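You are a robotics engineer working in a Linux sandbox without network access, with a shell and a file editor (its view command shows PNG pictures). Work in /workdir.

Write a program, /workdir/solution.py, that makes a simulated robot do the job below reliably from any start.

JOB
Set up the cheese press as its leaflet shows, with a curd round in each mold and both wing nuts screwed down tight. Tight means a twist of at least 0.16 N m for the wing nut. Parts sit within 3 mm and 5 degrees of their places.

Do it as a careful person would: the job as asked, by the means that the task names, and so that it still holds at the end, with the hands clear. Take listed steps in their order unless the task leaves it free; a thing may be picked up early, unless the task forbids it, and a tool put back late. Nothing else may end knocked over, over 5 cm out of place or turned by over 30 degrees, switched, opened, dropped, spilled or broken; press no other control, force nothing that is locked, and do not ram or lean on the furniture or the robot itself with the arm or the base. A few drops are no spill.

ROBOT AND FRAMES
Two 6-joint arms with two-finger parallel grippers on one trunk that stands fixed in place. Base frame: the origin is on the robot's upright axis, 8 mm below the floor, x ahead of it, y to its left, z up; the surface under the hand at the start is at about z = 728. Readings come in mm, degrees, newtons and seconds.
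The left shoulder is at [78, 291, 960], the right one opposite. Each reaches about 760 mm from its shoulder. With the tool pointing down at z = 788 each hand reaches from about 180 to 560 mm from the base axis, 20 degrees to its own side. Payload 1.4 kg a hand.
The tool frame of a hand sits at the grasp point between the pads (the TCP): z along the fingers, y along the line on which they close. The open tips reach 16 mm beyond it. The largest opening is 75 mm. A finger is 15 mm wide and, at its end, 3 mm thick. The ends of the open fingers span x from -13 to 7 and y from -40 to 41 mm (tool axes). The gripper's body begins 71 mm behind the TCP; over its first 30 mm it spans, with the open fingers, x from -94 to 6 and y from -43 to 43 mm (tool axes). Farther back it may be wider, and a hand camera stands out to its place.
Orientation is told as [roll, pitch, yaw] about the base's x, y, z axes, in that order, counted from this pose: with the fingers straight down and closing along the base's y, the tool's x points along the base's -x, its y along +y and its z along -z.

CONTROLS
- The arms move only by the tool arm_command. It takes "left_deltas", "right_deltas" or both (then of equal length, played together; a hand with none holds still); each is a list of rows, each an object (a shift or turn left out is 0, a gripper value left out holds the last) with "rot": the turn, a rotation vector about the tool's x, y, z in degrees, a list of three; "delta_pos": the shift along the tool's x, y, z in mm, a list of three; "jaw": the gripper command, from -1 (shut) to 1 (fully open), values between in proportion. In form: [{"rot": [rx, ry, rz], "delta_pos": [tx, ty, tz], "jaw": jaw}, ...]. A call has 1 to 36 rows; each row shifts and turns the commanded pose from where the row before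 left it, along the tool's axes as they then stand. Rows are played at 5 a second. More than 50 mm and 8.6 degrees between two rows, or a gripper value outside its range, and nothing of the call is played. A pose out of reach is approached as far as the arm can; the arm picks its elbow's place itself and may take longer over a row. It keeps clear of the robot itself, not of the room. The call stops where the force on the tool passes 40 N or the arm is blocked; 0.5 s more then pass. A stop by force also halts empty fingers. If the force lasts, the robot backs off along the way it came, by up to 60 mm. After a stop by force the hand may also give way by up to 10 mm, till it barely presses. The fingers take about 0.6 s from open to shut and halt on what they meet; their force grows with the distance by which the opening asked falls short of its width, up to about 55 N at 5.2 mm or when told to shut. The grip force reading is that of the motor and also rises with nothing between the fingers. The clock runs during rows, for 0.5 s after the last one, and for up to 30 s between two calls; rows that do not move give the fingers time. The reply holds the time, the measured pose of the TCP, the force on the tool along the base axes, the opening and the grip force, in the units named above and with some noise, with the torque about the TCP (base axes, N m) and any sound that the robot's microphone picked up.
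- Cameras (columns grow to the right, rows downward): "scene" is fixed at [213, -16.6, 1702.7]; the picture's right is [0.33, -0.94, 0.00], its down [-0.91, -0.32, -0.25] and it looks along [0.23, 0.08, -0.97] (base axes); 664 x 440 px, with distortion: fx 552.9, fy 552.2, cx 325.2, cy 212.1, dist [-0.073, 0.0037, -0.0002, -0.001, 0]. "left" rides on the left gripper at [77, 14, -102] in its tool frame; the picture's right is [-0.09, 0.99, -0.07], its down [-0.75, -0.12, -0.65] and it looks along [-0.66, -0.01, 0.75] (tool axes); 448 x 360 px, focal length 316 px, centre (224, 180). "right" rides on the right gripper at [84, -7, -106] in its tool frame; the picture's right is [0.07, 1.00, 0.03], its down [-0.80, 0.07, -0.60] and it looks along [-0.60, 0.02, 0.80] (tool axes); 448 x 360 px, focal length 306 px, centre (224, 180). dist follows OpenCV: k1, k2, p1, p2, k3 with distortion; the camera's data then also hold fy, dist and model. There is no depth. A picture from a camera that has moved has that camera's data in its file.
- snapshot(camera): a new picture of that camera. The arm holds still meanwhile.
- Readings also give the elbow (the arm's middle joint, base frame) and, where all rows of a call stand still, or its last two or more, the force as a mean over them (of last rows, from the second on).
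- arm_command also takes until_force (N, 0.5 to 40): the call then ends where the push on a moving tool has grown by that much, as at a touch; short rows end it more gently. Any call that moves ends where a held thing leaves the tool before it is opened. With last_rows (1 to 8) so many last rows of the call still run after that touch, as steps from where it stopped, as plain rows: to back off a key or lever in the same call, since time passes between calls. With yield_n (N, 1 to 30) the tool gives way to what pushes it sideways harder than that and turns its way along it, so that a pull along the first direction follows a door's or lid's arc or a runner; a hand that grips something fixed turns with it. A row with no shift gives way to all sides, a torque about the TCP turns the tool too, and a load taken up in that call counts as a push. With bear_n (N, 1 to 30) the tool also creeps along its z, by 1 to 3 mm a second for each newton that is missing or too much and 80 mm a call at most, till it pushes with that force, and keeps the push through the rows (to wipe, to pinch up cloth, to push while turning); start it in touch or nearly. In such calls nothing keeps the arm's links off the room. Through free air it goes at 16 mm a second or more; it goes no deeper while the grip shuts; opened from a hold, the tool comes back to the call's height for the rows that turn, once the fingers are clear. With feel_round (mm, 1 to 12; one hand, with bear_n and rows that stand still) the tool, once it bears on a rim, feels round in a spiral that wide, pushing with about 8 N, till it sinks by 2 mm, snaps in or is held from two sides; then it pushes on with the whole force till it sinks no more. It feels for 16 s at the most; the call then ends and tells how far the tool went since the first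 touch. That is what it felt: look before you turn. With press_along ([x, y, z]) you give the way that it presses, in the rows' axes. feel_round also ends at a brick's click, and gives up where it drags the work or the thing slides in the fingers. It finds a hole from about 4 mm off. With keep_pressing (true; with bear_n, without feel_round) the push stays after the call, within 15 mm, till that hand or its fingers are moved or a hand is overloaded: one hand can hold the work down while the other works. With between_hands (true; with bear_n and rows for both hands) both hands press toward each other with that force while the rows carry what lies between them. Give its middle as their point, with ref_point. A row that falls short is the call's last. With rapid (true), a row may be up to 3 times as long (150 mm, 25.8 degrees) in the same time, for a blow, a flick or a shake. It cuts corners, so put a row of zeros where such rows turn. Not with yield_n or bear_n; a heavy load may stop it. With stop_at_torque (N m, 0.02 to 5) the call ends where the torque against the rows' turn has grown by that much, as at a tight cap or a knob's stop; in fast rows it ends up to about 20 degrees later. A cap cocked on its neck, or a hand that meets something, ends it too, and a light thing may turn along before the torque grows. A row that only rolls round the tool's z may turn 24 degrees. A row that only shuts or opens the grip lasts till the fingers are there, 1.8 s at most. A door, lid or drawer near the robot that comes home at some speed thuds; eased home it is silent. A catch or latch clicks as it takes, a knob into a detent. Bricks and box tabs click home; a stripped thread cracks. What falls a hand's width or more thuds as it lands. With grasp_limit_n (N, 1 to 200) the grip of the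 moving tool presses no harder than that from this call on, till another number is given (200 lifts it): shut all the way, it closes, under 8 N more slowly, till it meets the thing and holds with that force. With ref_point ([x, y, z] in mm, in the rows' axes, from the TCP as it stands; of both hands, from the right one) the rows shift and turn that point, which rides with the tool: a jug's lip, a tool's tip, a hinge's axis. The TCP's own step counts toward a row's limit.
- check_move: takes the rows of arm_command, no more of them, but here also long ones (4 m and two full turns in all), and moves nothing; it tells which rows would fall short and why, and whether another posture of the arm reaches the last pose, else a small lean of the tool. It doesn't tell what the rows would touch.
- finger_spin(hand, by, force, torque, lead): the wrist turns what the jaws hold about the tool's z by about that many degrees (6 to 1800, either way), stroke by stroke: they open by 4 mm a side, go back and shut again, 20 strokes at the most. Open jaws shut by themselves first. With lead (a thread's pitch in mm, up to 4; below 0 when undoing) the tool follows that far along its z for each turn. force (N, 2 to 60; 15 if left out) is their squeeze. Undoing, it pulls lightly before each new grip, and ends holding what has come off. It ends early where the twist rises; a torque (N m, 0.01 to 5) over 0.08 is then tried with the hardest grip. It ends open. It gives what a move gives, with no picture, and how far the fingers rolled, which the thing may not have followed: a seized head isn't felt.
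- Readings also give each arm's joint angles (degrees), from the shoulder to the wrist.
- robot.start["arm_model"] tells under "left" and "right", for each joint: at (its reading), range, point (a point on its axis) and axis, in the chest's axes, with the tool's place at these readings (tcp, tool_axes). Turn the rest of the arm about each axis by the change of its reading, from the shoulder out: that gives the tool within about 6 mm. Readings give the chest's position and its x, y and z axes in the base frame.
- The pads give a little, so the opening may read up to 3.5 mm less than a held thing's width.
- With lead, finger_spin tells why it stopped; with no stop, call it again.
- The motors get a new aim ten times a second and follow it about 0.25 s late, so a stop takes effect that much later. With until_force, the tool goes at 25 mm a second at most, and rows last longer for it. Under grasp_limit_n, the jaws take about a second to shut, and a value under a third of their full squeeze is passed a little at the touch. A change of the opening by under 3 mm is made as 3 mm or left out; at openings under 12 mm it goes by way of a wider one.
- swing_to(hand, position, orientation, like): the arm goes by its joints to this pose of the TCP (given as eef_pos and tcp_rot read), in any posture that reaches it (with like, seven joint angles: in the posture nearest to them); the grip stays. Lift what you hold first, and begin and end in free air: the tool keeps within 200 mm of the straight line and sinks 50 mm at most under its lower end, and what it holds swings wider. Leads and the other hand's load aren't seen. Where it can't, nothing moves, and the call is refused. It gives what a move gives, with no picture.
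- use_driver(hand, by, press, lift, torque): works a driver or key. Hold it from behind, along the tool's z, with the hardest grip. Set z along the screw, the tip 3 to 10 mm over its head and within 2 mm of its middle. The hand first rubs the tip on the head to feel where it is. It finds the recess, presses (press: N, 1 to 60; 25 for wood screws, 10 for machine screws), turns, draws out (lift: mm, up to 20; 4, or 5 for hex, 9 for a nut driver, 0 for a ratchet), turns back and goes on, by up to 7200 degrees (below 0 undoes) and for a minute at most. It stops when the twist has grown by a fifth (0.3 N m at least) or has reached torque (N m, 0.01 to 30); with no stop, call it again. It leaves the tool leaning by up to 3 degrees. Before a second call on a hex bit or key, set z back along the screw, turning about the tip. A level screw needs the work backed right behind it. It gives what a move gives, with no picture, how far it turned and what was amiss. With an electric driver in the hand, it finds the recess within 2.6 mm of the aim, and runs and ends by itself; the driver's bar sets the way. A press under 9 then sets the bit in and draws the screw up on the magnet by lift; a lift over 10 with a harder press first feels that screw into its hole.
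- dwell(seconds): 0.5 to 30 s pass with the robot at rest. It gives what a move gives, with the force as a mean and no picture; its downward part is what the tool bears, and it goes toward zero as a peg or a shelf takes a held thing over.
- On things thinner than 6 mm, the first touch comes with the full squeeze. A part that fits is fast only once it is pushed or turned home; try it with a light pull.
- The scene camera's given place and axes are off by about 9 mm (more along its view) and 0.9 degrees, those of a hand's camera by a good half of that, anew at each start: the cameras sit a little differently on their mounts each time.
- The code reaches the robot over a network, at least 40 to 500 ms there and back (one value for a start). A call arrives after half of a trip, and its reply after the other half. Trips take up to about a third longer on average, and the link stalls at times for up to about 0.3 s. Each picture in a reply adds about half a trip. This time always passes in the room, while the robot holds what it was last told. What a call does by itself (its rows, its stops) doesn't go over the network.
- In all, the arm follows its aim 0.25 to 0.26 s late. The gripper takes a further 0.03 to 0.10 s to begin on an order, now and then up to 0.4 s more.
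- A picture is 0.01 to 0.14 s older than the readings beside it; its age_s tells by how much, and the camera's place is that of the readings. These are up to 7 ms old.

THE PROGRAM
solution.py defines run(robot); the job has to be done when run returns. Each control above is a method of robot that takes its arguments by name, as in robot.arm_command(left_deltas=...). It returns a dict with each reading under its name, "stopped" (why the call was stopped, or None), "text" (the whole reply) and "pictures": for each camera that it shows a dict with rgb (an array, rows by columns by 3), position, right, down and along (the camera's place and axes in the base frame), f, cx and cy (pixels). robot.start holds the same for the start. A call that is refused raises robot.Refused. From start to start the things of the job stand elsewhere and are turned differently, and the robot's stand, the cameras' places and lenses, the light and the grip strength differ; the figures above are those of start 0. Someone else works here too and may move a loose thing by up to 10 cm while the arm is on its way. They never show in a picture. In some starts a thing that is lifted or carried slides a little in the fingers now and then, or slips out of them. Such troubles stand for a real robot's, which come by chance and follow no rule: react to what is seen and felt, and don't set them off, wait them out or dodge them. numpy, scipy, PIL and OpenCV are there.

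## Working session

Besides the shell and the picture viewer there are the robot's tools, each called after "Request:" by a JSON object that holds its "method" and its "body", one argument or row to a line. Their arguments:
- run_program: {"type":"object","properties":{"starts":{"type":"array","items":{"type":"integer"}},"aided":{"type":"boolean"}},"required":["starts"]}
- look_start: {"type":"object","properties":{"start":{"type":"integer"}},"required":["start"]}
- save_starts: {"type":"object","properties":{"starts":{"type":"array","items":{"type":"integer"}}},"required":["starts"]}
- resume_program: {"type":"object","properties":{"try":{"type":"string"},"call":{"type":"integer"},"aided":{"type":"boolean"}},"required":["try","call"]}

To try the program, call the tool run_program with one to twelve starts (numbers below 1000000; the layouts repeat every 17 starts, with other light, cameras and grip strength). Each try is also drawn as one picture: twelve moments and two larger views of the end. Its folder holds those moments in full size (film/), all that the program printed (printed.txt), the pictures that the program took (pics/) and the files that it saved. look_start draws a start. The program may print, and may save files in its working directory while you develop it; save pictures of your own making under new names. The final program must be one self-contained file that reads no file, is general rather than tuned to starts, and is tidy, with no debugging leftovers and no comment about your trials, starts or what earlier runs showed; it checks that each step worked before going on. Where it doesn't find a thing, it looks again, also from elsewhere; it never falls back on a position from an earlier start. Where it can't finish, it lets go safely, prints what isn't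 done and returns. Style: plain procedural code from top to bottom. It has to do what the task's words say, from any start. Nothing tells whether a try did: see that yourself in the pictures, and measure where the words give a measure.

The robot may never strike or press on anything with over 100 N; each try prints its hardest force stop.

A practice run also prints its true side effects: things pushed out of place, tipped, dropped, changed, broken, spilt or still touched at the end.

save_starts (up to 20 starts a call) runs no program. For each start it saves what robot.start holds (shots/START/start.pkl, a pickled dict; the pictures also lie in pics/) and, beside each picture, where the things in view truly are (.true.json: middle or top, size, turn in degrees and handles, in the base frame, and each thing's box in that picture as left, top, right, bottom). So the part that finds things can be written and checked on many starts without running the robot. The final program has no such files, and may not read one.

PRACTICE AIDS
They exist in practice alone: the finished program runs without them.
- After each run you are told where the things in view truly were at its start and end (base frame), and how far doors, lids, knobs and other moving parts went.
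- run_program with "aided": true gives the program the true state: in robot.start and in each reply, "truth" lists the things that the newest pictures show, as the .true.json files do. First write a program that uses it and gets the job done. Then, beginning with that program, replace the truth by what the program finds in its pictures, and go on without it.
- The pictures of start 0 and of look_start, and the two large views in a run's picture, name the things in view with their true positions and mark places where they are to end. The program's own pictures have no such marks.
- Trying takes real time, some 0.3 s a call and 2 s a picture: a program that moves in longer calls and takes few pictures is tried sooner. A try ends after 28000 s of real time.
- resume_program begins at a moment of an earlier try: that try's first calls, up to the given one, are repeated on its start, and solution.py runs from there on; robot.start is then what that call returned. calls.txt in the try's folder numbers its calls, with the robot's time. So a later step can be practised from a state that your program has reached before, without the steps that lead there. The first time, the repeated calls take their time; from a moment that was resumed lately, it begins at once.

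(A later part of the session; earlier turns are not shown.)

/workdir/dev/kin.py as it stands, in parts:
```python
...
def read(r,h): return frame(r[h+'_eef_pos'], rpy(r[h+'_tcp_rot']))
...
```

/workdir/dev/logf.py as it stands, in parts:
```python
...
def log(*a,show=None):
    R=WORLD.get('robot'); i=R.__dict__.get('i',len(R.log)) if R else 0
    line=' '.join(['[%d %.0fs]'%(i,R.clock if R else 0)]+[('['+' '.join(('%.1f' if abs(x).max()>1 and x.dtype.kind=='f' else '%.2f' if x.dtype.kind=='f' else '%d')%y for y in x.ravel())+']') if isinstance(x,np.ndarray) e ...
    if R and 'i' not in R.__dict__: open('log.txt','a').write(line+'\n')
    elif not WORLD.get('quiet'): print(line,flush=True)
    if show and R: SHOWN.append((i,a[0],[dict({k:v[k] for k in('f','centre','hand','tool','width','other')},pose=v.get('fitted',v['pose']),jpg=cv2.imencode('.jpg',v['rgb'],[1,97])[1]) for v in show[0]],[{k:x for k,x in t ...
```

```bash
cd /workdir/dev; python final.py; grep -n "STEP 1[3-7]" ../runs/051_start264/log.txt; awk '/STEP 14/,/STEP 18/' ../runs/051_start264/log.txt | cut -c1-170 | grep -v "ck[0-9]"
```

```text
undefined set() long 0
2398 lines
375:[607 983s] STEP 13 ('washer', -84.4)
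396:[635 1029s] STEP 14 ('nut', 84.4)
418:[736 1255s] STEP 15 ('nut', 84.4)
432:[817 1464s] STEP 16 ('nut', 84.4)
441:[883 1624s] STEP 17 ('nut', 84.4)
[635 1029s] STEP 14 ('nut', 84.4)
[635 1029s] direct -inf
[635 1029s] take nut [357.2 -330.8 728.1] tilt 89 right 73 -4.9 [0.04 -0.01 -1.00] 
[638 1040s] still nut [-0.81 0.07 -0.07] [0.64 0.56 0.46 0.42 0.48 0.44 0.30] 83 1.000
[646 1066s] found (array([ 360.52, -330.93,  727.12]), '90 0.49') (array([ 440.82, -399.5 ,  713.81]), '132 0.25')
[646 1066s] direct -inf
[646 1066s] take nut [360.5 -330.9 727.1] tilt 90 right 75 -7.2 [-0.44 -0.00 -0.90] 
[648 1075s] still nut [0.32 -0.15 0.26] [0.46 0.51 0.49 0.43 0.55] 86 1.005
[650 1078s] still nut [-0.23 -0.56 -0.07] [0.47 0.51 0.49 0.45 0.55 0.56] 77 1.007
[651 1080s] at [-0.10 -0.46 0.51]
[652 1082s] closed nut 15.10 12.78
[655 1085s] grip nut [-1.1 -0.2 -0.2] [0.24 -0.26 -0.60] [0.21] [56]
[657 1093s] grip nut [-0.81 0.29 -0.26] [-0.1 -1.2 -0.8] [0.22] [58]
[659 1098s] still nut [-0.7 1.4 0.2] [0.24 0.33] 35 1.010
[661 1100s] still nut [1.2 -0.2 0.3] [0.21 0.31 0.24] 38 1.013
[662 1103s] at [-0.75 -0.98 -0.30]
[663 1105s] closed nut 37.50 40.90
[667 1110s] MISHAP the nut slipped out of the fingers
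[726 1212s] review ('0.67', [1.0, 0.0, -2.0]) ('0.28', [-13.0, -1.0, 39.0]) ('0.20', [-14.0, 3.0, 41.0]) ('0.24', [-14.0, 6.0, 39.0])
[736 1255s] SET washer 84.40 [0.51 0.87 -0.73] 0.56 0.40 [0.46 0.32 0.66 0.43] [39 79 10 78]
[736 1255s] SET washer -84.40 [0.2 -0.1 -1.2] 0.57 0.45 [0.40 0.46 0.00 0.51] [78 45 0 79]
[736 1255s] STEP 15 ('nut', 84.4)
[736 1255s] direct -inf
[736 1255s] take nut [667.6 -1.4 724.1] tilt 126 left 0 -inf [-0.07 -0.04 1.00] AWKWARD
[736 1255s] rake nut [667.6 -1.4 722.3] right [1.0 44.0 -90.0] -26.8 22.01
[738 1290s] still nut [1.5 -2.9 -0.1] [0.39 0.36 0.45 0.39 0.45 0.27 0.44] 17 1.000
[740 1298s] raking [8.5 -4.2 7.6] [-7.6 -2.9 2.2]
[741 1304s] raking [-67.3 -38.7 1.6] [5.4 2.9 -2.7]
[742 1307s] raking [-64.4 -37.4 31.6] [-0.3 -0.6 -2.7]
[750 1326s] found (array([691.78,  32.97, 714.27]), '94 0.32') (array([ 664.68, -150.68,  713.75]), '130 0.22')
[750 1326s] MISHAP a nut is not where it was
[807 1424s] review ('0.68', [-0.0, 0.0, -1.0]) ('0.28', [-12.0, -11.0, 44.0]) ('0.28', [-12.0, -9.0, 44.0]) ('0.29', [-13.0, -9.0, 41.0])
[817 1464s] SET washer 84.40 [0.6 1.4 -1.1] 0.56 0.40 [0.35 0.40 0.43 0.42] [44 80 29 54]
[817 1464s] SET washer -84.40 [-0.9 -0.1 -1.1] 1.50 0.43 [0.37 0.45 0.47 0.46] [77 37 76 20]
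[817 1464s] STEP 16 ('nut', 84.4)
[817 1464s] direct -inf
[817 1464s] take nut [781.8 -26.4 716.0] tilt 120 left 0 -inf [-0.18 -0.05 0.98] AWKWARD
[817 1464s] rake nut [781.8 -26.4 710.3] right [0.4 20.0 -90.0] -inf 21.96
[817 1464s] MISHAP no hand gets at a nut
[873 1585s] review ('0.66', [0.0, 0.0, -1.0]) ('0.29', [-12.0, -12.0, 39.0]) ('0.26', [-13.0, -14.0, 38.0]) ('0.29', [-11.0, -13.0, 40.0])
[883 1624s] SET washer 84.40 [0.4 0.8 -1.1] 0.88 0.41 [0.38 0.43 0.46 0.38] [51 79 40 56]
[883 1624s] SET washer -84.40 [-1.1 -0.0 -1.0] 0.52 0.37 [0.36 0.42 0.35 0.47] [80 36 75 21]
[883 1624s] STEP 17 ('nut', 84.4)
[883 1624s] direct -inf
[883 1624s] take nut [782.3 1.6 716.5] tilt 121 left 0 -inf [-0.15 -0.03 0.99] AWKWARD
[883 1624s] rake nut [782.3 1.6 710.3] left [0.4 20.0 -90.0] -inf 21.39
[883 1624s] MISHAP no hand gets at a nut
[939 1743s] review ('0.66', [1.0, -0.0, 1.0]) ('0.29', [-11.0, -11.0, 40.0]) ('0.28', [-12.0, -9.0, 40.0]) ('0.30', [-10.0, 10.0, 44.0])
[949 1783s] SET washer 84.40 [0.4 0.9 -1.1] 1.43 0.42 [0.39 0.42 0.50 0.41] [40 79 42 55]
[949 1783s] SET washer -84.40 [-1.2 0.6 -1.2] 0.34 0.41 [0.39 0.46 0.43 0.43] [78 34 78 20]
[949 1783s] STEP 18 ('nut', 84.4)
```

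```bash
cd /workdir/dev; for s in 230 247; do echo == $s; awk '/STEP 1[0-9] \(.nut/,0' ../runs/051_start$s/log.txt | grep -E "STEP|take|rake |MISHAP|found|grip|closed|spots|moved" | cut -c1-150; done; echo; awk '/STEP 1 /,/STEP 3/' ../runs/051_start247/log.txt | grep -A40 "take base" | cut -c1-150
```

```text
== 230
[584 851s] STEP 14 ('nut', 84.4)
[584 851s] take nut [357.0 -331.9 725.9] tilt 88 right 73 -5.0 [-0.03 -0.03 -1.00] 
[593 870s] closed nut 13.90 12.79
[596 873s] grip nut [-2.9 -1.8 -3.3] [1.3 -4.1 -0.3] [0.26] [34]
[599 884s] grip nut [0.01 0.14 -0.05] [-0.08 -0.27 0.66] [0.29] [34]
[607 899s] closed nut 9.60 40.94
[610 904s] grip nut [-0.37 -0.17 0.11] [0.13 -0.50 -0.10] [0.21] [39]
[613 906s] grip nut [4.6 -2.5 0.0] [4.8 -0.5 -6.0] [0.32] [48]
[613 906s] MISHAP the nut slid in the fingers
[619 916s] grip nut [-0.20 -0.16 0.39] [-0.0 -1.6 0.0] [0.35] [48]
[619 916s] spots nut right -11 [345.4 -230.3] tipped 0
[622 928s] grip nut [0.03 0.50 -0.32] [0.03 0.17 0.71] [0.18] [48]
[632 940s] moved nut [5.2 5.4 1.5] [1.3 0.1 9.1] [0.29 0.00] [82 0]
[694 1054s] STEP 15 ('nut', 84.4)
[694 1054s] take nut [351.1 -234.1 727.8] tilt 90 right 73 -5.2 [0.24 0.21 -0.95] 
[701 1084s] closed nut 12.80 12.79
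[704 1087s] grip nut [-2.1 -0.9 0.8] [-0.6 -1.5 -3.6] [0.42] [33]
[706 1095s] grip nut [0.47 0.23 0.57] [-0.7 4.3 -4.2] [0.62] [35]
[712 1107s] closed nut 40.30 40.94
[717 1112s] grip nut [0.47 -0.25 -0.66] [0.1 -2.1 0.4] [0.55 0.44] [77 46]
[718 1119s] spots nut left -2 [516.0 120.0] tipped 0
[720 1123s] grip nut [0.58 -0.47 -0.49] [0.1 1.5 0.8] [0.52] [75]
[729 1134s] moved nut [-0.52 0.50 0.19] [-0.02 0.02 -0.56] [0.57 0.00] [90 0]
[729 1134s] take nut [515.5 120.5 728.0] tilt 0 left 10 -3.9 [-0.00 -0.00 -1.00] 
[735 1141s] closed nut 40.30 40.94
[738 1144s] grip nut [-0.19 -0.21 -0.19] [0.13 0.85 -0.36] [0.49] [77]
[757 1173s] STEP 16 ('nut', 84.4)
[924 1475s] STEP 17 ('nut', -84.4)
[924 1475s] take nut [661.5 12.3 727.5] tilt 89 left 0 -inf [0.59 0.37 0.72] AWKWARD
[924 1475s] rake nut [661.5 12.3 720.9] left [1.0 47.0 90.0] 2.1 27.69
[938 1517s] found (array([599.74,  39.77, 726.95]), '90 0.50') (array([608.53, 167.92, 714.73]), '80 0.22')
[938 1517s] take nut [599.7 39.8 726.9] tilt 90 left 69 -6.1 [0.22 -0.59 -0.78] 
[944 1530s] closed nut 13.90 12.79
[947 1533s] grip nut [-2.4 -3.2 1.5] [3.2 2.3 -2.3] [0.51] [39]
[949 1538s] grip nut [1.6 0.2 -0.1] [-0.0 4.2 -0.9] [0.45] [59]
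[957 1551s] closed nut 40.30 40.94
[962 1556s] grip nut [-0.6 0.4 1.2] [0.23 -0.11 -0.34] [0.67 0.53] [67 49]
[963 1559s] spots nut right -2 [468.0 -240.0] tipped 0
[965 1563s] grip nut [0.07 0.11 0.03] [-0.11 0.44 0.54] [0.62] [77]
[975 1574s] moved nut [1.9 2.0 0.2] [0.08 0.11 -0.01] [0.53 0.00] [91 0]
[975 1574s] take nut [469.9 -238.0 728.1] tilt 0 right 10 -3.3 [-0.00 0.00 -1.00] 
[983 1584s] closed nut 40.30 40.94
[986 1587s] grip nut [-1.1 0.1 -0.5] [-0.01 -0.27 0.77] [0.64] [76]
[1005 1620s] STEP 18 ('nut', -84.4)
== 247
[788 1289s] STEP 15 ('nut', 84.4)
[788 1289s] take nut [664.6 -1.0 726.1] tilt 127 left 0 -inf [-0.04 0.02 1.00] AWKWARD
[788 1289s] rake nut [664.6 -1.0 722.1] right [1.0 44.0 -90.0] -45.5 23.89
[799 1319s] found (array([675.02,  12.56, 719.14]), '92 0.43') (array([680.22,  -1.99, 712.61]), '131 0.31')
[799 1319s] take nut [675.0 12.6 719.1] tilt 92 left 0 -inf [0.66 -0.12 0.74] AWKWARD
[799 1319s] rake nut [675.0 12.6 722.1] left [1.0 44.0 90.0] -40.5 18.15
[814 1372s] found (array([651.56,  -3.79, 726.92]), '93 0.47') (array([670.99,  -1.39, 715.01]), '129 0.27')
[814 1372s] take nut [651.6 -3.8 726.9] tilt 93 right 494 -64.6 [0.58 0.40 -0.71] AWKWARD
[814 1372s] rake nut [651.6 -3.8 722.1] right [0.4 56.0 -90.0] -26.9 26.70
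[829 1422s] found (array([643.98,  -8.06, 726.7 ]), '127 0.48') (array([658.86, -12.81, 726.95]), '128 0.24')
[829 1422s] take nut [644.0 -8.1 726.7] tilt 127 right 1827 -15.5 [0.46 0.44 -0.77] AWKWARD
[837 1444s] closed nut 11.20 12.79
[840 1448s] grip nut [-1.4 -0.6 -0.2] [0.5 -1.2 -0.3] [0.57] [33]
[843 1459s] grip nut [0.44 -0.15 -0.05] [0.1 1.3 -0.7] [0.46] [34]
[849 1470s] closed nut 40.30 40.93
[854 1475s] grip nut [0.58 0.14 0.49] [-0.3 1.8 0.6] [0.55 0.39] [74 65]
[855 1482s] spots nut left -2 [528.0 108.0] tipped 0
[857 1486s] grip nut [0.62 0.27 -0.49] [-0.3 3.1 0.6] [0.57] [73]
[866 1498s] moved nut [2.0 0.4 0.1] [0.01 0.01 -0.35] [0.41 0.00] [88 0]
[866 1498s] take nut [530.0 108.4 729.2] tilt 0 left 10 -4.1 [-0.00 0.00 -1.00] 
[874 1509s] closed nut 40.30 40.93
[877 1512s] grip nut [-0.02 -0.38 -0.35] [0.3 2.3 -0.5] [0.62] [72]
[896 1545s] STEP 16 ('nut', 84.4)
[1068 1883s] STEP 17 ('nut', -84.4)
[1068 1883s] take nut [661.9 12.1 727.7] tilt 87 left 0 -inf [0.63 0.36 0.69] AWKWARD
[1068 1883s] rake nut [661.9 12.1 722.1] left [1.0 44.0 90.0] 2.1 26.45
[1078 1907s] found (array([790.28,  -2.72, 713.62]), '128 0.31') (array([791.  ,  12.68, 714.43]), '132 0.30')
[1078 1907s] MISHAP a nut is not where it was
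[1143 2040s] STEP 18 ('nut', -84.4)
[1143 2040s] take nut [365.9 -330.6 727.4] tilt 88 right 73 -18.0 [-0.33 -0.07 -0.94] 
[1149 2079s] closed nut 14.30 12.79
[1152 2082s] grip nut [-1.9 -0.2 -0.4] [0.4 -0.3 -2.2] [0.28] [55]
[1154 2090s] grip nut [2.4 -2.8 1.1] [3.4 2.5 -1.4] [0.40] [41]
[1160 2105s] closed nut 40.30 40.93
[1165 2110s] grip nut [-0.41 0.28 0.55] [-0.16 -0.62 -0.89] [0.45 0.32] [77 72]
[1166 2118s] spots nut left -15 [347.7 -192.0] tipped 16
[1169 2131s] grip nut [1.3 -0.1 -0.2] [-0.0 2.6 0.3] [0.50] [78]
[1179 2144s] moved nut [3.1 -2.8 0.1] [0.0 -0.1 1.1] [0.62 0.00] [93 0]
[1179 2144s] take nut [351.1 -194.8 729.2] tilt 0 right 10 -3.4 [0.00 0.00 -1.00] 
[1190 2176s] found (array([ 352.05, -194.61,  728.7 ]), '1 0.45') (array([ 378.18, -102.61,  860.5 ]), '90 0.20')
[1190 2176s] take nut [352.1 -194.6 728.7] tilt 1 right 10 -8.4 [-0.02 0.01 -1.00] 
[1197 2193s] closed nut 40.30 40.93
[1200 2196s] grip nut [0.11 0.12 -0.08] [0.20 0.09 0.15] [0.63] [77]
[1219 2232s] STEP 19 ('nut', -84.4)

[119 210s] take base [634.8 -161.1 806.1] tilt 1 right 276 -6.7 [0.39 -0.50 -0.77] 
[121 215s] still base [0.6 -2.4 -0.7] [0.67 0.69 0.53 0.60 0.62 0.60 0.63] 156 1.000
[123 217s] still base [0.1 2.4 0.8] [0.68 0.53 0.61 0.63 0.60 0.62 0.68] 164 1.000
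[124 219s] at [0.7 0.1 -1.5]
[125 220s] closed base 7.00 6.75
[128 224s] grip base [23.7 -11.6 2.6] [9.1 12.5 9.1] [0.45] [122]
[128 224s] MISHAP the base slid in the fingers
[132 228s] grip base [2.2 -3.9 -1.8] [2.2 2.3 1.0] [0.67] [124]
[136 238s] grip base [23.0 -3.0 -13.5] [1.8 11.5 0.6] [0.62 0.48] [90 191]
[141 251s] down [13.0 -0.9 19.4] [-1.1 -0.4 1.7]
[142 253s] down [18.7 -0.4 18.0] [-1.3 0.2 1.2]
[143 256s] down [19.1 -0.6 17.5] [-2.2 0.1 3.0]
[144 258s] down [19.9 -2.8 13.5] [-2.2 0.6 3.2]
[144 258s] MISHAP the base does not come down
[197 349s] ck1=197
[197 349s] STEP 2 base
[197 349s] spot [363.0 -12.0 719.1] []
[197 349s] direct -6.3
[197 349s] take base [624.8 -142.4 806.8] tilt 1 right 61 -6.3 [-0.06 0.34 -0.94] 
[199 382s] still base [1.8 0.5 0.1] [0.67 0.58 0.56 0.65 0.56 0.58 0.69] 164 1.000
[201 384s] still base [-1.1 1.4 0.2] [0.58 0.56 0.65 0.57 0.59 0.69 0.66] 136 1.000
[202 386s] at [0.2 1.1 -1.3]
[203 388s] closed base 7.00 6.75
[206 391s] grip base [0.2 -1.5 0.4] [0.55 0.35 0.12] [0.73] [107]
[206 391s] goal right -2.5 [363.0 -12.0 719.1]
[211 407s] grip base [-0.96 0.38 0.25] [0.02 -0.40 0.09] [0.68 0.55] [107 208]
[214 412s] down [0.9 -0.5 1.7] [-1.4 -1.3 -3.5]
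[220 418s] moved base [1.3 -0.6 0.4] [0.09 0.06 -0.12] [0.63 0.63] [165 213]
[220 418s] ck2=220
[220 418s] STEP 3 ('pan', 0)
```

```bash
cd /workdir/dev; cat zm.py; cat mg.py; sed -n 1,60p ../src/p3_shape.py | grep -n -i -E "nut|WING|HUB"; grep -n -A12 "'nut':" ../src/p3_shape.py | head -40
```

```text
import sys,cv2,numpy as np,glob
d=sorted(glob.glob('/workdir/runs/*'+sys.argv[1]+'*'))[-1]; ims=[]
for n in sys.argv[2:]:
    n,x,y,r=(list(map(int,n.split(',')))+[224,170,100][len(n.split(','))-1:])[:4]
    f=glob.glob(f'{d}/pics/{n:03d}_*.png')[0]; im=cv2.imread(f); im=cv2.resize(cv2.getRectSubPix(im,(2*r,2*r),(x,y)),(440,440),interpolation=cv2.INTER_CUBIC)
    im=(255*(im/255.)**0.7).astype(np.uint8)
    cv2.putText(im,f.split('/')[-1][:-4],(5,20),0,0.6,(0,255,0),2); ims.append(im)
while len(ims)%4: ims.append(ims[0]*0)
cv2.imwrite('/workdir/dev/v.png',np.vstack([np.hstack(ims[i:i+4]) for i in range(0,len(ims),4)]))
import sys,cv2,numpy as np,glob
d=sorted(glob.glob('/workdir/runs/*'+sys.argv[1]+'*'))[-1]; ims=[]
for n in sys.argv[2:]:
    f=glob.glob(f'{d}/pics/{int(n):03d}_*.png')[0]; im=cv2.imread(f); im=cv2.resize(im,(448,360))
    cv2.putText(im,f.split('/')[-1][:-4],(5,20),0,0.6,(0,255,0),2); ims.append(im)
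while len(ims)%4: ims.append(ims[0]*0)
cv2.imwrite('/workdir/dev/v.png',np.vstack([np.hstack(ims[i:i+4]) for i in range(0,len(ims),4)]))
80:    'nut': shape(2.5, solid(circle(7.7), 0, 10.5, [circle(4.2)]),
81-                 *[solid(polygon(WING * [side, 1]), -1.7, 1.7, rotation=UPRIGHT_PLATE, creases=False)
82-                   for side in (1, -1)]),
83-}
84-
85-
86-def new_thing(kind, pose):
87-    return dict(kind=kind, pose=pose, size=np.full(3, WORLD['scale']), score=0.0, awkward=0)
88-
89-
90-def sized(thing):
91-    """The thing's pose with its scale, and with the squash that fingers give a soft thing."""
92-    return thing['pose'] @ thing.get('squash', np.eye(4)) * np.r_[thing['size'], 1]
```

```bash
cd /workdir/dev; ls *.py | tr '\n' ' ' | cut -c1-900; echo; grep -l shown.pkl *.py; cat sh.py 2>/dev/null; cat lib.py; sed -n 50,83p ../src/p3_shape.py
```

```text
ba.py ba2.py ba3.py build.py ck.py cmp.py common.py dims.py dims2.py dry.py e.py e1.py e10.py e11.py e12.py e13.py e14.py e15.py e16.py e17.py e18.py e19.py e2.py e20.py e20b.py e21.py e22.py e3.py e51.py e52.py e9.py ed.py final.py final_046.py final_050.py kin.py lib.py logf.py mg.py mks.py mont.py pic.py probe.py rec.py rp.py sh.py sm.py t1.py t10.py t11.py t12.py t13.py t14.py t15.py t16.py t17.py t18.py t19.py t2.py t20.py t21.py t22.py t23.py t3.py t30.py t31.py t32.py t33.py t34.py t35.py t36.py t37.py t4.py t40.py t41.py t42.py t43.py t44.py t45.py t46.py t47.py t48.py t49.py t5.py t50.py t51.py t52.py t53.py t54.py t55.py t56.py t57.py t6.py t60.py t61.py t62.py t63.py t64.py t65.py t66.py t67.py t68.py t69.py t7.py t70.py t71.py t72.py t73.py t74.py t75.py t8.py t80.py t81.py t82.py t83.py t84.py t85.py t86.py t9.py tr.py x1.py x10.py x2.py x3.py x4.py x5.py x6.py x7.py x8.py x

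lib.py
rec.py
sh.py
t22.py
t61.py
# usage: sh.py run_start i j k ... [r=radius s=size c=cols both=1]: overlays of logged pictures
from lib import *
S=pickle.load(open(sorted(glob.glob(f'/workdir/runs/*{sys.argv[1]}'))[-1]+'/shown.pkl','rb')); I=[]
o=dict(a.split('=') for a in sys.argv[2:] if '=' in a)
for i,a,vs,ts in S:
    if str(i) in sys.argv[2:]:
        for v in vs:
            v['rgb']=cv2.imdecode(v['jpg'],1); v['free']=gripper_free(v)
            for dots in ([0,1] if 'both' in o else [int(o.get('d',1))]):
                im=overlay(v,ts,int(o.get('s',400)),r=float(o.get('r',0)) or max(30,SHAPES[ts[0]['kind']]['reach']*1.1),dots=dots); cv2.putText(im,f'{i} {a} {v["hand"]}',(4,14),0,.5,(255,255,0),1); I.append(im)
grid(I,min(len(I),int(o.get('c',4))))
import glob,os,pickle,time,sys
os.environ.setdefault('OPENBLAS_NUM_THREADS','1')
for _f in sorted(glob.glob('/workdir/src/p*.py')): exec(compile(open(_f).read(),_f,'exec'))
np.set_printoptions(precision=2,suppress=True,linewidth=200)
WORLD['level']=np.eye(4)
def oldlog(run,n):
    L=[e for e in pickle.load(open(f'/workdir/runs/{run}_start{n}/log.pkl','rb')) if e['h']!='scene']
    s=pickle.load(open(f'/workdir/shots/{n}/start.pkl','rb'))
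    for h in HANDS: ARMS[h]=dict(calibration=CALIBRATION.copy(),mount=inv(forward(h,read_angles(s,h)))@camera_pose(s['pictures'][h]))
    V=[]
    for e in L:
        q=read_angles(e['r'],e['h']); v=make_view(e['h'],e['pic'],q,np.tanh((e['q']-q)/.2),e['r'][e['h']+'_grip_width']); v['tag']=e.get('tag','cal'); v['e']=e; V.append(v)
    return V
def grid(ims,cols,name='/workdir/dev/v.png',gamma=.8):
    ims=list(ims)
    while len(ims)%cols: ims.append(ims[0]*0)
    im=np.vstack([np.hstack(ims[i:i+cols]) for i in range(0,len(ims),cols)])
    cv2.imwrite(name,(255*(np.clip(im,0,255)/255.)**gamma).astype(np.uint8)[...,::-1])
NAMES={'press base':'base','drip pan':'pan','pressure bar':'bar','curd round':'curd','cheese mold':'mold','wooden follower':'follower','blue spring':'spring','thick washer':'washer','wing nut':'nut'}
def overlay(v,things,size=300,pad=1.15,others=(),c=None,r=None,dots=True):
    c=middle(things[0]) if c is None else c; px,d=project(v,c); r=(r or SHAPES[things[0]['kind']]['reach']*pad)*v['f']/d; k=size/2/r
    M=np.array([[k,0,size/2-k*px[0]],[0,k,size/2-k*px[1]]]); im=cv2.warpAffine(v['rgb'],M,(size,size),flags=cv2.INTER_CUBIC)
    for t in things if dots else []:
        n,l,w=visible_edges(t,[v],[*things,*others])
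        for p in project(v,carry(sized(t),l))[0]*k+M[:,2]: cv2.circle(im,(int(p[0]*16),int(p[1]*16)),12,(255,0,0),-1,cv2.LINE_AA,4)
    return im
def seen(t,V,n):
    c=middle(t); sk=carry(sized(t),SHAPES[t['kind']]['skin'])
    return sorted(V,key=lambda v:-sample(v['free'],project(v,sk[None])[0]).mean()**3/norm(v['pose'][:3,3]-c))[:n]
class End(BaseException): pass
class Replay:
    class Refused(Exception): pass
    def __init__(s,d,stop=None):
        d=sorted(glob.glob(f'/workdir/runs/*{d}'))[-1]; s.dir=d
        s.start,s.log=pickle.load(open(d+'/rec.pkl','rb')); s.i=0; s.stop=stop or len(s.log); s.clock=0; s.truth=s.start.get('truth')
        s.pics=[f for f in sorted(glob.glob(d+'/pics/*.png'),key=lambda f:int(os.path.basename(f).split('_')[0])) if not os.path.basename(f).startswith('000')]; s.k=0
    def __getattr__(s,name):
        def call(**k):
            if s.i>=s.stop: raise End()
            kindof=lambda n,a: 2 if n=='snapshot' else 1 if 'grasp_limit_n' in a else 0
            if s.__dict__.get('loose'):
                while kindof(*s.log[s.i][:2])<kindof(name,k): s.lastmove=s.log[s.i][2]; note(s.lastmove); s.i+=1
                if kindof(*s.log[s.i][:2])>kindof(name,k): return s.lastmove
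            n,a,o=s.log[s.i]
            if n!='snapshot': s.lastmove=o
            if n!=name or a.get('camera')!=k.get('camera'): print('DIVERGED at',s.i,n,name); raise End()
            s.i+=1
            if isinstance(o,str): raise s.Refused(o)
            o=dict(o); o['pictures']={c:dict(p) for c,p in o['pictures'].items()}
            for c,p in o['pictures'].items(): p['rgb']=cv2.imread(s.pics[s.k])[...,::-1].copy(); s.k+=1
            s.clock=o.get('clock',s.clock); s.last=o; s.truth=o.get('truth') or s.truth
            return o
        return call
def alltruth(R,upto=52):
    out=[]
    for n,a,o in R.log[:upto][::-1]:
        for t in (o.get('truth') or []) if n=='snapshot' else []:
            if 'centre' in t and not any(u['name']==t['name'] and norm(np.subtract(u['centre'],t['centre']))<20 for u in out): out.append(t)
    return out
def save_state(name,V):
    pickle.dump(([{k:x for k,x in v.items() if k not in('looks','colour','edges','bins')} for v in V],ARMS,{k:x for k,x in WORLD.items() if k!='robot'}),open(f'/workdir/dev/cache/{name}.pkl','wb'))
def load_state(name):
    ARMS.clear()
    V,A,W=pickle.load(open(f'/workdir/dev/cache/{name}.pkl','rb')); ARMS.update(A); WORLD.update(W)
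    for a in ARMS.values(): a.setdefault('ahead',[]); a.setdefault('load',0)
    for v in V: v.setdefault('other',(frame([0,0,3000]),75)); prepare_view(v)
    return V
exec(open('/workdir/dev/logf.py').read())
exec(open('/workdir/dev/ck.py').read())
def ck(run,name): restore(None,sorted(glob.glob(f'/workdir/runs/*{run}'))[-1]+f'/ck{name}.pkl'); return WORLD['things']
def shown(run):
    S=pickle.load(open(sorted(glob.glob(f'/workdir/runs/*{run}'))[-1]+'/shown.pkl','rb')); return S
def revive(v):
    v['rgb']=cv2.imdecode(v['jpg'],1); v['free']=gripper_free(v); v['edges']=edge_field(v['rgb'],v['free']); v['colour']=np.log(cv2.GaussianBlur(v['rgb'].astype(np.float32),(0,0),1.0)+10); return v
def topview(title='',k=.45):
    im=np.zeros(PLAN.shape[:2]+(3,),np.uint8)+90; im[off_board(PLAN)<0]=(60,110,130); im[WORLD['clutter']>0]=(60,40,40); im[PLAN[...,0]<170]//=2
    im=cv2.resize(im[::-1,::-1],None,fx=CELL*k,fy=CELL*k,interpolation=cv2.INTER_NEAREST); H,W=im.shape[:2]
    C=dict(base=(170,110,50),pan=(240,240,240),bar=(220,150,120),curd=(240,220,60),mold=(200,200,200),follower=(130,70,20),spring=(30,30,255),washer=(0,0,0),nut=(255,0,255))
    for t in WORLD['things']:
        p=(carry(sized(t),SHAPES[t['kind']]['skin'])[:,:2]-PLAN[0,0])*k
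        cv2.fillConvexPoly(im,cv2.convexHull(np.c_[W-p[:,1],H-p[:,0]].astype(np.int32)),C[t['kind']])
    cv2.putText(im,str(title),(4,16),0,.5,(255,255,0),1); return im
def replay(run,step,stop=None):
    ck(run,step); R=Replay(run,stop); R.i=WORLD['calls']; R.loose=True; R.k=sum(len(o['pictures']) for n,a,o in R.log[:R.i] if not isinstance(o,str)); WORLD['robot']=R; return R
def view_at(run,i,R=None):
    """view of call number i (1-based), with the state of a restored checkpoint"""
    R=R or Replay(run); k=sum(len(o['pictures']) for n,a,o in R.log[:i-1] if not isinstance(o,str))
    (h,p),=R.log[i-1][2]['pictures'].items(); p=dict(p,rgb=cv2.imread(R.pics[k])[...,::-1].copy())
    rs=[o for n,a,o in R.log[:i] if not isinstance(o,str) and 'left_eef_pos' in o]
    q=read_angles(rs[-1],h); way=np.zeros(6)
    for o in rs[::-1]:
        d=q-read_angles(o,h); way=np.where((way==0)&(abs(d)>.2),np.sign(d),way)
        if way.all(): break
    held={g:ARMS[g]['held'] for g in HANDS}
    for g in HANDS: ARMS[g]['held']=None
    ARMS[h]['way']=way; note(rs[-1])
    for g in HANDS: ARMS[g]['held']=held[g]
    return make_view(h,p,q,way,ARMS[h]['width'])
def scatter(X,ylim,title='',W=420,H=300):
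    im=np.full((H,W,3),255,np.uint8); lo,hi=X[:,0].min(),X[:,0].max()
    for y in np.arange(-int(ylim),ylim,.5): cv2.line(im,(0,int(H/2-y/ylim*H/2)),(W,int(H/2-y/ylim*H/2)),(200,200,200) if y else (0,0,0))
    for x,y,c in X: cv2.circle(im,(int((x-lo)/(hi-lo+1e-9)*(W-10)+5),int(H/2-y/ylim*H/2)),1,(220,0,0) if c>0 else (0,0,220),-1)
    cv2.putText(im,f'{title} x {lo:.1f}..{hi:.1f}',(4,14),0,.5,(0,0,0),1); return im

def wrap(angle, period=360):
    return (angle + period / 2) % period - period / 2


def read_pose(reply, hand):
    roll, pitch, yaw = reply[hand + '_tcp_rot']
    return frame(reply[hand + '_eef_pos'], turn(Z * yaw) @ turn(Y * pitch) @ turn(X * roll) @ DOWN)


            rows += [(*corner, z, *Z, 0) for z in heights for corner in section['corners']]
        edges.append(np.array(rows) @ block_diag(rotation, rotation, 1).T)
        skin += [rotation @ [*place, z] for place in along_section(section, 9)[0]
                 for z in np.linspace(low, high, 2 + int((high - low) / 12))]
    skin = np.array(skin)
    middle = (skin.min(0) + skin.max(0)) / 2
    return dict(solids=solids, edges=np.vstack(edges), skin=skin, middle=middle,
                height=skin[:, 2].max(), reach=norm(skin - middle, axis=1).max() + 3)


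ROD_X, ROD_RADIUS, ROD_TOP, BASE_TOP = 84.4, 3.3, 171.5, 25.0
SEAT_X, SEAT_TOP, PAN_FLOOR, PAN_RIM = 33.8, 7.0, 3.0, 14.5
WING = np.array([[5, 1.4], [11.2, 3], [20, 14.4], [18.3, 19.6], [12.2, 19.5], [6, 10.6]])
WING_SPAN, OVER_HUB = 40.0, 12.5
UPRIGHT_PLATE = np.array([X, Z, -Y]).T
SHAPES = {
    'board': shape(12, solid(rectangle(550, 338), -12, -1.2, creases=False)),
    'base': shape(7, solid(rectangle(210.2, 99), 0, BASE_TOP),
                  *[solid(circle(ROD_RADIUS, x), BASE_TOP, ROD_TOP) for x in (ROD_X, -ROD_X)]),
    'pan': shape(6, solid(rectangle(144, 75), 0, PAN_RIM, [rectangle(138.4, 69.4)], creases=False),
                 solid(rectangle(138.4, 69.4), 1, PAN_FLOOR, creases=False),
                 *[solid(circle(radius, x), top - 0.4, top) for x in (SEAT_X, -SEAT_X)
                   for radius, top in ((24.6, PAN_FLOOR + 0.8), (23, SEAT_TOP))],
                 *[solid(circle(9.5, x), 0, 21.3, [circle(4.5, x)]) for x in (ROD_X, -ROD_X)]),
    'bar': shape(6, solid(rectangle(201.5, 30.6), 0, 17.4, [circle(4.5, x) for x in (ROD_X, -ROD_X)])),
    'curd': shape(5, solid(circle(23), 2.6, 33.8), solid(circle(20.4), 0, 36.4)),
    'mold': shape(5, solid(circle(27.8), 0, 57.6, [circle(25.6)])),
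    'follower': shape(4, solid(circle(23.75), 0, 7.7), solid(circle(11), 7.7, 39.6)),
    'spring': shape(3, solid(circle(8.2), 0.4, 24.7, [circle(5.5)])),
    'washer': shape(1.8, solid(circle(12), 0, 8.7, [circle(4.6)])),
    'nut': shape(2.5, solid(circle(7.7), 0, 10.5, [circle(4.2)]),
                 *[solid(polygon(WING * [side, 1]), -1.7, 1.7, rotation=UPRIGHT_PLATE, creases=False)
                   for side in (1, -1)]),
}
```

```bash
cd /workdir/dev; python sh.py 051_start264 650 655 657 659 661 both=1 s=330 c=4 r=40 && cp v.png v1.png; python sh.py 051_start230 591 596 599 610 704 706 both=1 s=330 c=4 r=40
```

```text
(no output)
```

View /workdir/dev/v1.png

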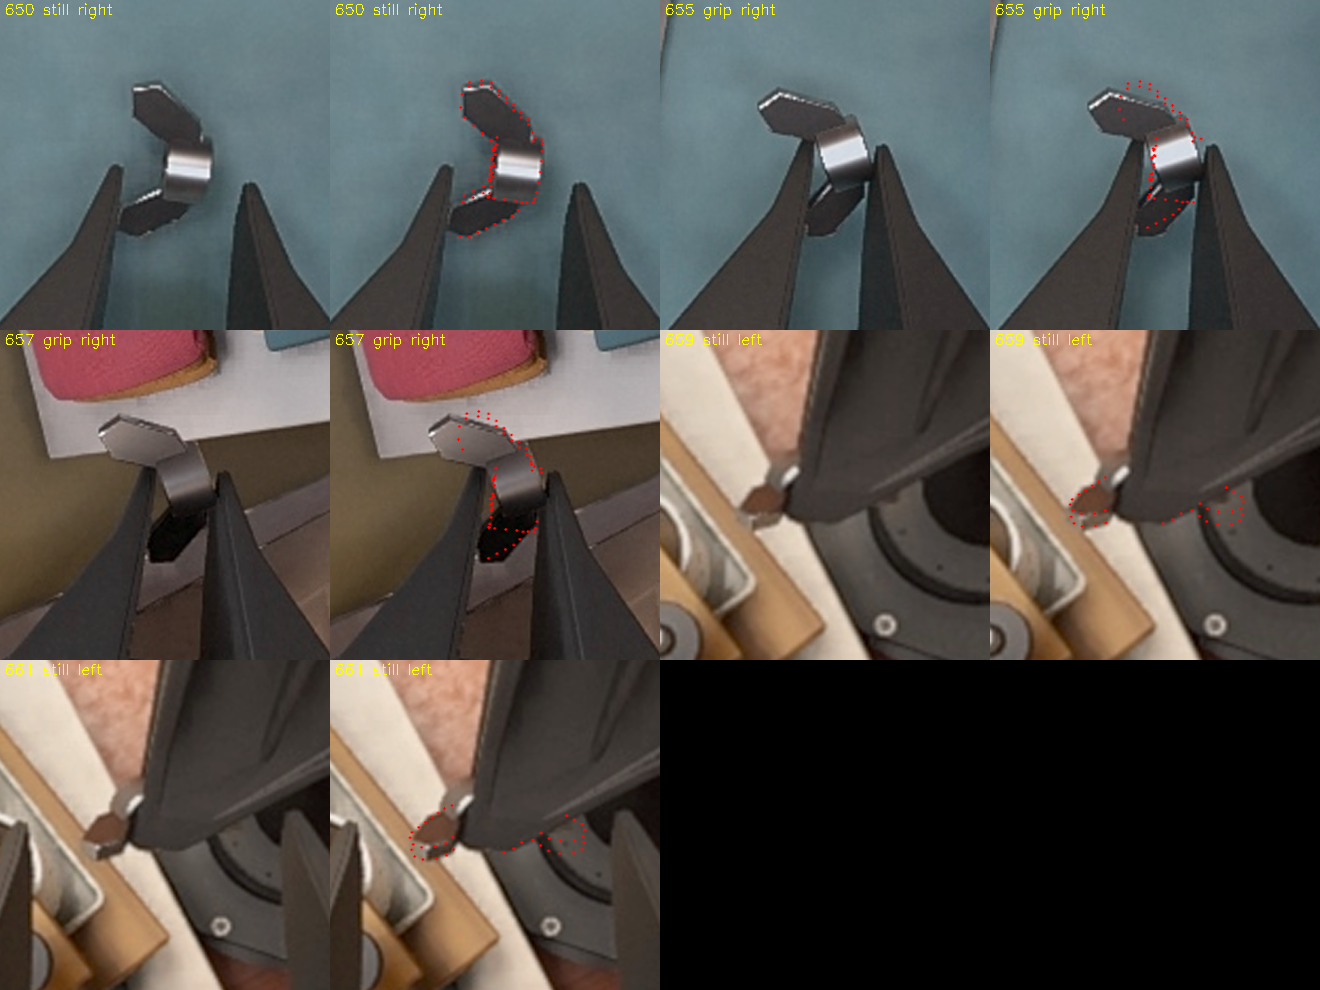

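View /workdir/dev/v.png

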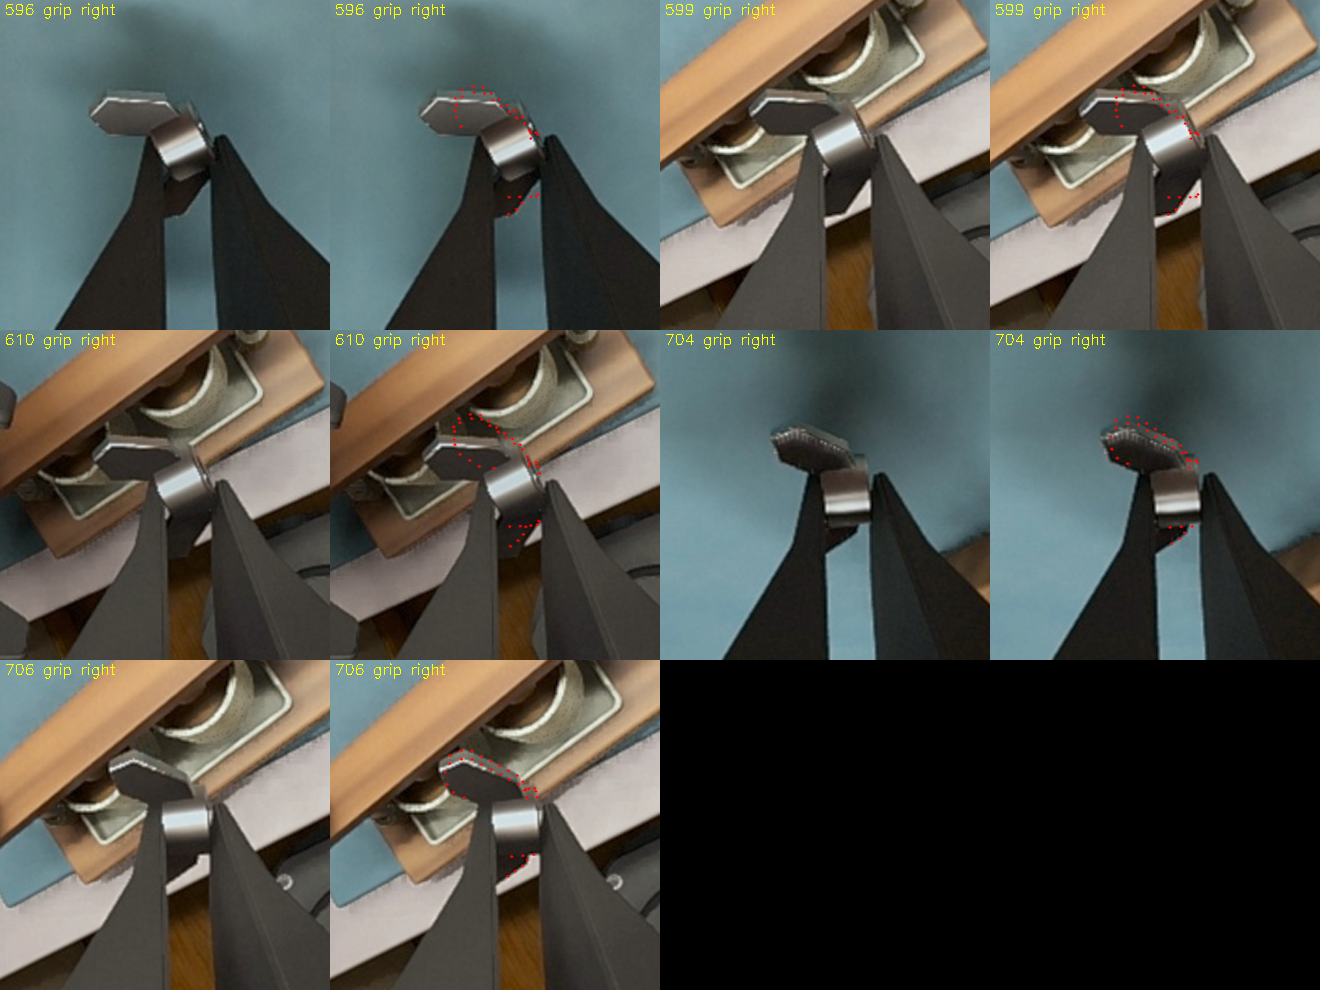

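```bash
cd /workdir/dev; cat > t90.py <<'EOF'
import glob,re
for f in sorted(glob.glob('/workdir/runs/0[345]*/log.txt')):
    L=open(f).read().split('\n')
    for i,l in enumerate(L):
        m=re.search(r'closed nut (\S+) (\S+)',l)
        if m and 11.5<float(m[2])<13.6:
            tk=[x for x in L[:i] if ' take nut' in x][-1]; t=re.search(r'tilt (\d+) (\w)\w+ (\d+)',tk)
            out=[]
            for x in L[i+1:i+25]:
                if ' take ' in x or 'spots' in x or 'STEP' in x or 'goal' in x: break
                if ' grip nut' in x: out.append(re.findall(r'\[([^\]]*)\]',x)[3].replace('0.','.'))
                if 'closed' in x: c=x.split(); out.append('W%.1f'%(float(c[-2])-float(c[-1])))
                if 'MISHAP' in x: out.append(x.split('MISHAP')[1][:22])
            print(f.split('/')[3].replace('_start',':'),l.split()[0][1:],t[1],t[2],t[3],'%+.1f'%(float(m[1])-float(m[2])),'|'.join(out))
EOF
python t90.py
```

```text
032:136 565 90 r 51 +0.9 .44| the nut slid in the f|.47|.46
032:136 661 90 l 52 +1.1 .26|.40|W-0.9|.55 .45
032:138 655 88 r 52 +0.5 .56|.62|W-0.8|.63 .47
032:138 904 90 l 73 -2.0 .10|.22|W-1.2|.56 .34
032:141 839 89 l 71 -2.4 .26|.38|W-0.6|.70 .59
032:144 588 89 r 51 +0.2 .43|.52|W-0.8|.56 .53
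033:147 1464 93 l 69 -2.3 .35|.43|W-0.6|.74 .41
033:150 1493 92 l 52 +0.2 .63|.66|W-0.6|.49 .46
033:152 144 88 r 73 -0.5 .59|.54|W-1.0|.59 .37
033:152 952 91 l 1755 -2.7 .32|.43|W-1.0|.59 .36
034:148 850 92 l 74 -0.2 .36|.41|W-0.8|.65 .28
034:149 702 91 l 52 -0.6 .51|.68|W-0.8|.60 .51
034:151 671 87 r 74 -2.4 .53|.53|W-0.8|.56 .57
034:151 882 91 l 52 -1.1 .65|.61|W-0.8|.53 .60
035:139 965 89 r 67 +0.8 .42|.49|W-0.9|.38 .39
035:139 1199 89 l 73 +0.2 .54|.58|W-0.9|.63 .47
035:140 1009 91 l 68 +1.6 .58|.56|W-1.1|.48 .57
035:145 674 89 r 73 -0.6 .62|.53|W-0.8|.61 .41
035:145 1023 98 l 1699 -2.4 .32|.34|W-0.8|.53 .64
035:160 862 88 l 51 -1.1 .58|.62|W-0.9|.44 .59
036:163 729 88 r 46 +0.4 .59|.50|W-0.7|.54 .32
036:163 982 90 l 51 +0.4 .56|.61|W-0.7|.47 .41
036:164 979 92 l 68 -2.4 .67|.67|W-0.5|.63 .54
036:167 888 94 l 52 +0.1 .35|.40|W-0.8|.54 .54
036:169 154 89 l 51 -0.9 .48| the hands find no pla|.54| cannot convert float 
036:169 222 90 r 73 -0.4 .46|.48|W-0.8|.66 .42
036:169 1256 92 l 1705 -0.4 .42|.58|W-0.8|.60 .61
038:174 1023 89 l 68 +1.0 .28|.30|W0.0|.61 .43
038:186 146 89 r 73 -0.6 .47|.63|W-0.8|.48 .53
038:186 1054 91 l 1804 +1.0 .49|.51|W-0.8|.66 .40
039:171 1010 89 l 52 -1.2 .48|.65|W-0.9|.49 .45
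039:172 695 90 r 49 +0.5 .43|.51|W-0.9|.72 .36
039:172 922 89 l 73 +0.5 .26|.39|W-1.0|.51 .50
039:173 811 90 r 53 -0.4 .37|.50|W-0.7|.57 .59
039:173 1051 89 l 73 +0.7 .35|.33|W-0.7|.68 .45
039:175 871 89 l 71 +0.3 .18|.35|W-0.5|.50 .55
039:176 752 89 r 52 -1.5 .62|.54|W-0.5|.59 .48
039:177 857 89 l 51 +1.3 .39|.37|W-1.0|.53 .52
042:111 100 90 l 64 +3.2 .44|.38|W-0.6|.65 .56
042:128 115 86 l 69 +0.1 .62|.55|W-0.7|.64 .46
042:145 100 87 l 70 +0.1 .64|.58|W-0.7|.73 .65
043:184 903 92 l 52 +1.1 .30|.39|W-0.8|.63 .44
043:185 793 89 r 73 +1.3 .28|.27|W-1.7|.44 .43
043:185 1007 90 l 52 +1.3 .57|.61|W-1.0|.57 .51
043:187 570 90 l 52 +1.9 .29|.25|W-8.0|.30|W-7.8|.31|W-10.9| the hands could not p|.34
043:187 912 91 l 52 +0.4 .54|.59|W-0.8|.61 .56
043:191 863 91 l 73 +1.6 .23|.49|W-1.0|.67 .51
043:194 866 88 l 49 -1.1 .53|.60|W-0.8|.68 .45
043:196 880 91 r 73 +0.5 .59|.56|W-0.5|.46 .56
043:196 1134 88 l 69 -2.4 .64|.53|W-0.5|.67 .57
044:197 885 92 r 48 +0.4 .38|.52|W-0.6|.66 .46
044:197 1130 91 l 51 +0.2 .47|.53|.54|.64| the nut slid in the f|.67
044:197 1236 89 l 50 -0.7 .64|.57|W-0.6|.45 .47
044:200 803 91 l 51 -0.5 .53|.69|W-0.6|.57 .58
044:203 148 89 r 73 +1.9 .40|.52|W-1.9|.68 .41
044:203 992 92 l 1752 -2.8 .58| the nut slid in the f|.60|.53
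044:203 1093 119 r 1174 -2.5 .40|.37|W-1.1|.68 .37
044:204 556 91 l 52 +0.3 .63|.68|W-1.1|.56 .65
044:211 998 88 l 47 -2.7 .51| the left arm was stop| the nut slipped out o
044:211 1073 92 l 72 +0.9 .59|.64|W-0.6|.71 .39
044:213 658 90 r 73 -0.6 .65|.50|W-0.7|.60 .47
044:213 896 88 l 69 -1.1 .73|.59|W-0.7|.70 .64
045:205 923 91 l 45 -2.6 .66|.61|W-1.0|.58 .54
045:206 661 88 r 52 +0.2 .45|.51|W-0.9|.55 .43
045:206 894 90 l 73 +1.4 .44|.52|W-0.9|.59 .52
045:207 772 90 r 67 -2.2 .66|.63|W-0.8|.34 .49
045:207 1022 87 l 73 +3.3 .32|.32|W-0.8|.74 .41
045:209 757 89 l 71 +0.3 .64|.59|W-0.8|.62 .53
045:210 716 90 r 52 -0.7 .63|.62|W-0.7|.57 .39
045:212 752 89 r 51 -0.1 .52|.55|W-0.9|.59 .56
051:227 541 92 r 52 -1.2 .59|.60|W-0.8|.62 .60
051:230 593 88 r 73 +1.1 .26|.29|W-31.3|.21|.32| the nut slid in the f|.35
051:230 701 90 r 73 +0.0 .42|.62|W-0.6|.55 .44
051:230 944 90 l 69 +1.1 .51|.45|W-0.6|.67 .53
051:247 837 127 r 1827 -1.6 .57|.46|W-0.6|.55 .39
051:247 1149 88 r 73 +1.5 .28|.40|W-0.6|.45 .32
051:264 652 90 r 75 +2.3 .21|.22|W-3.4| the nut slipped out o
```

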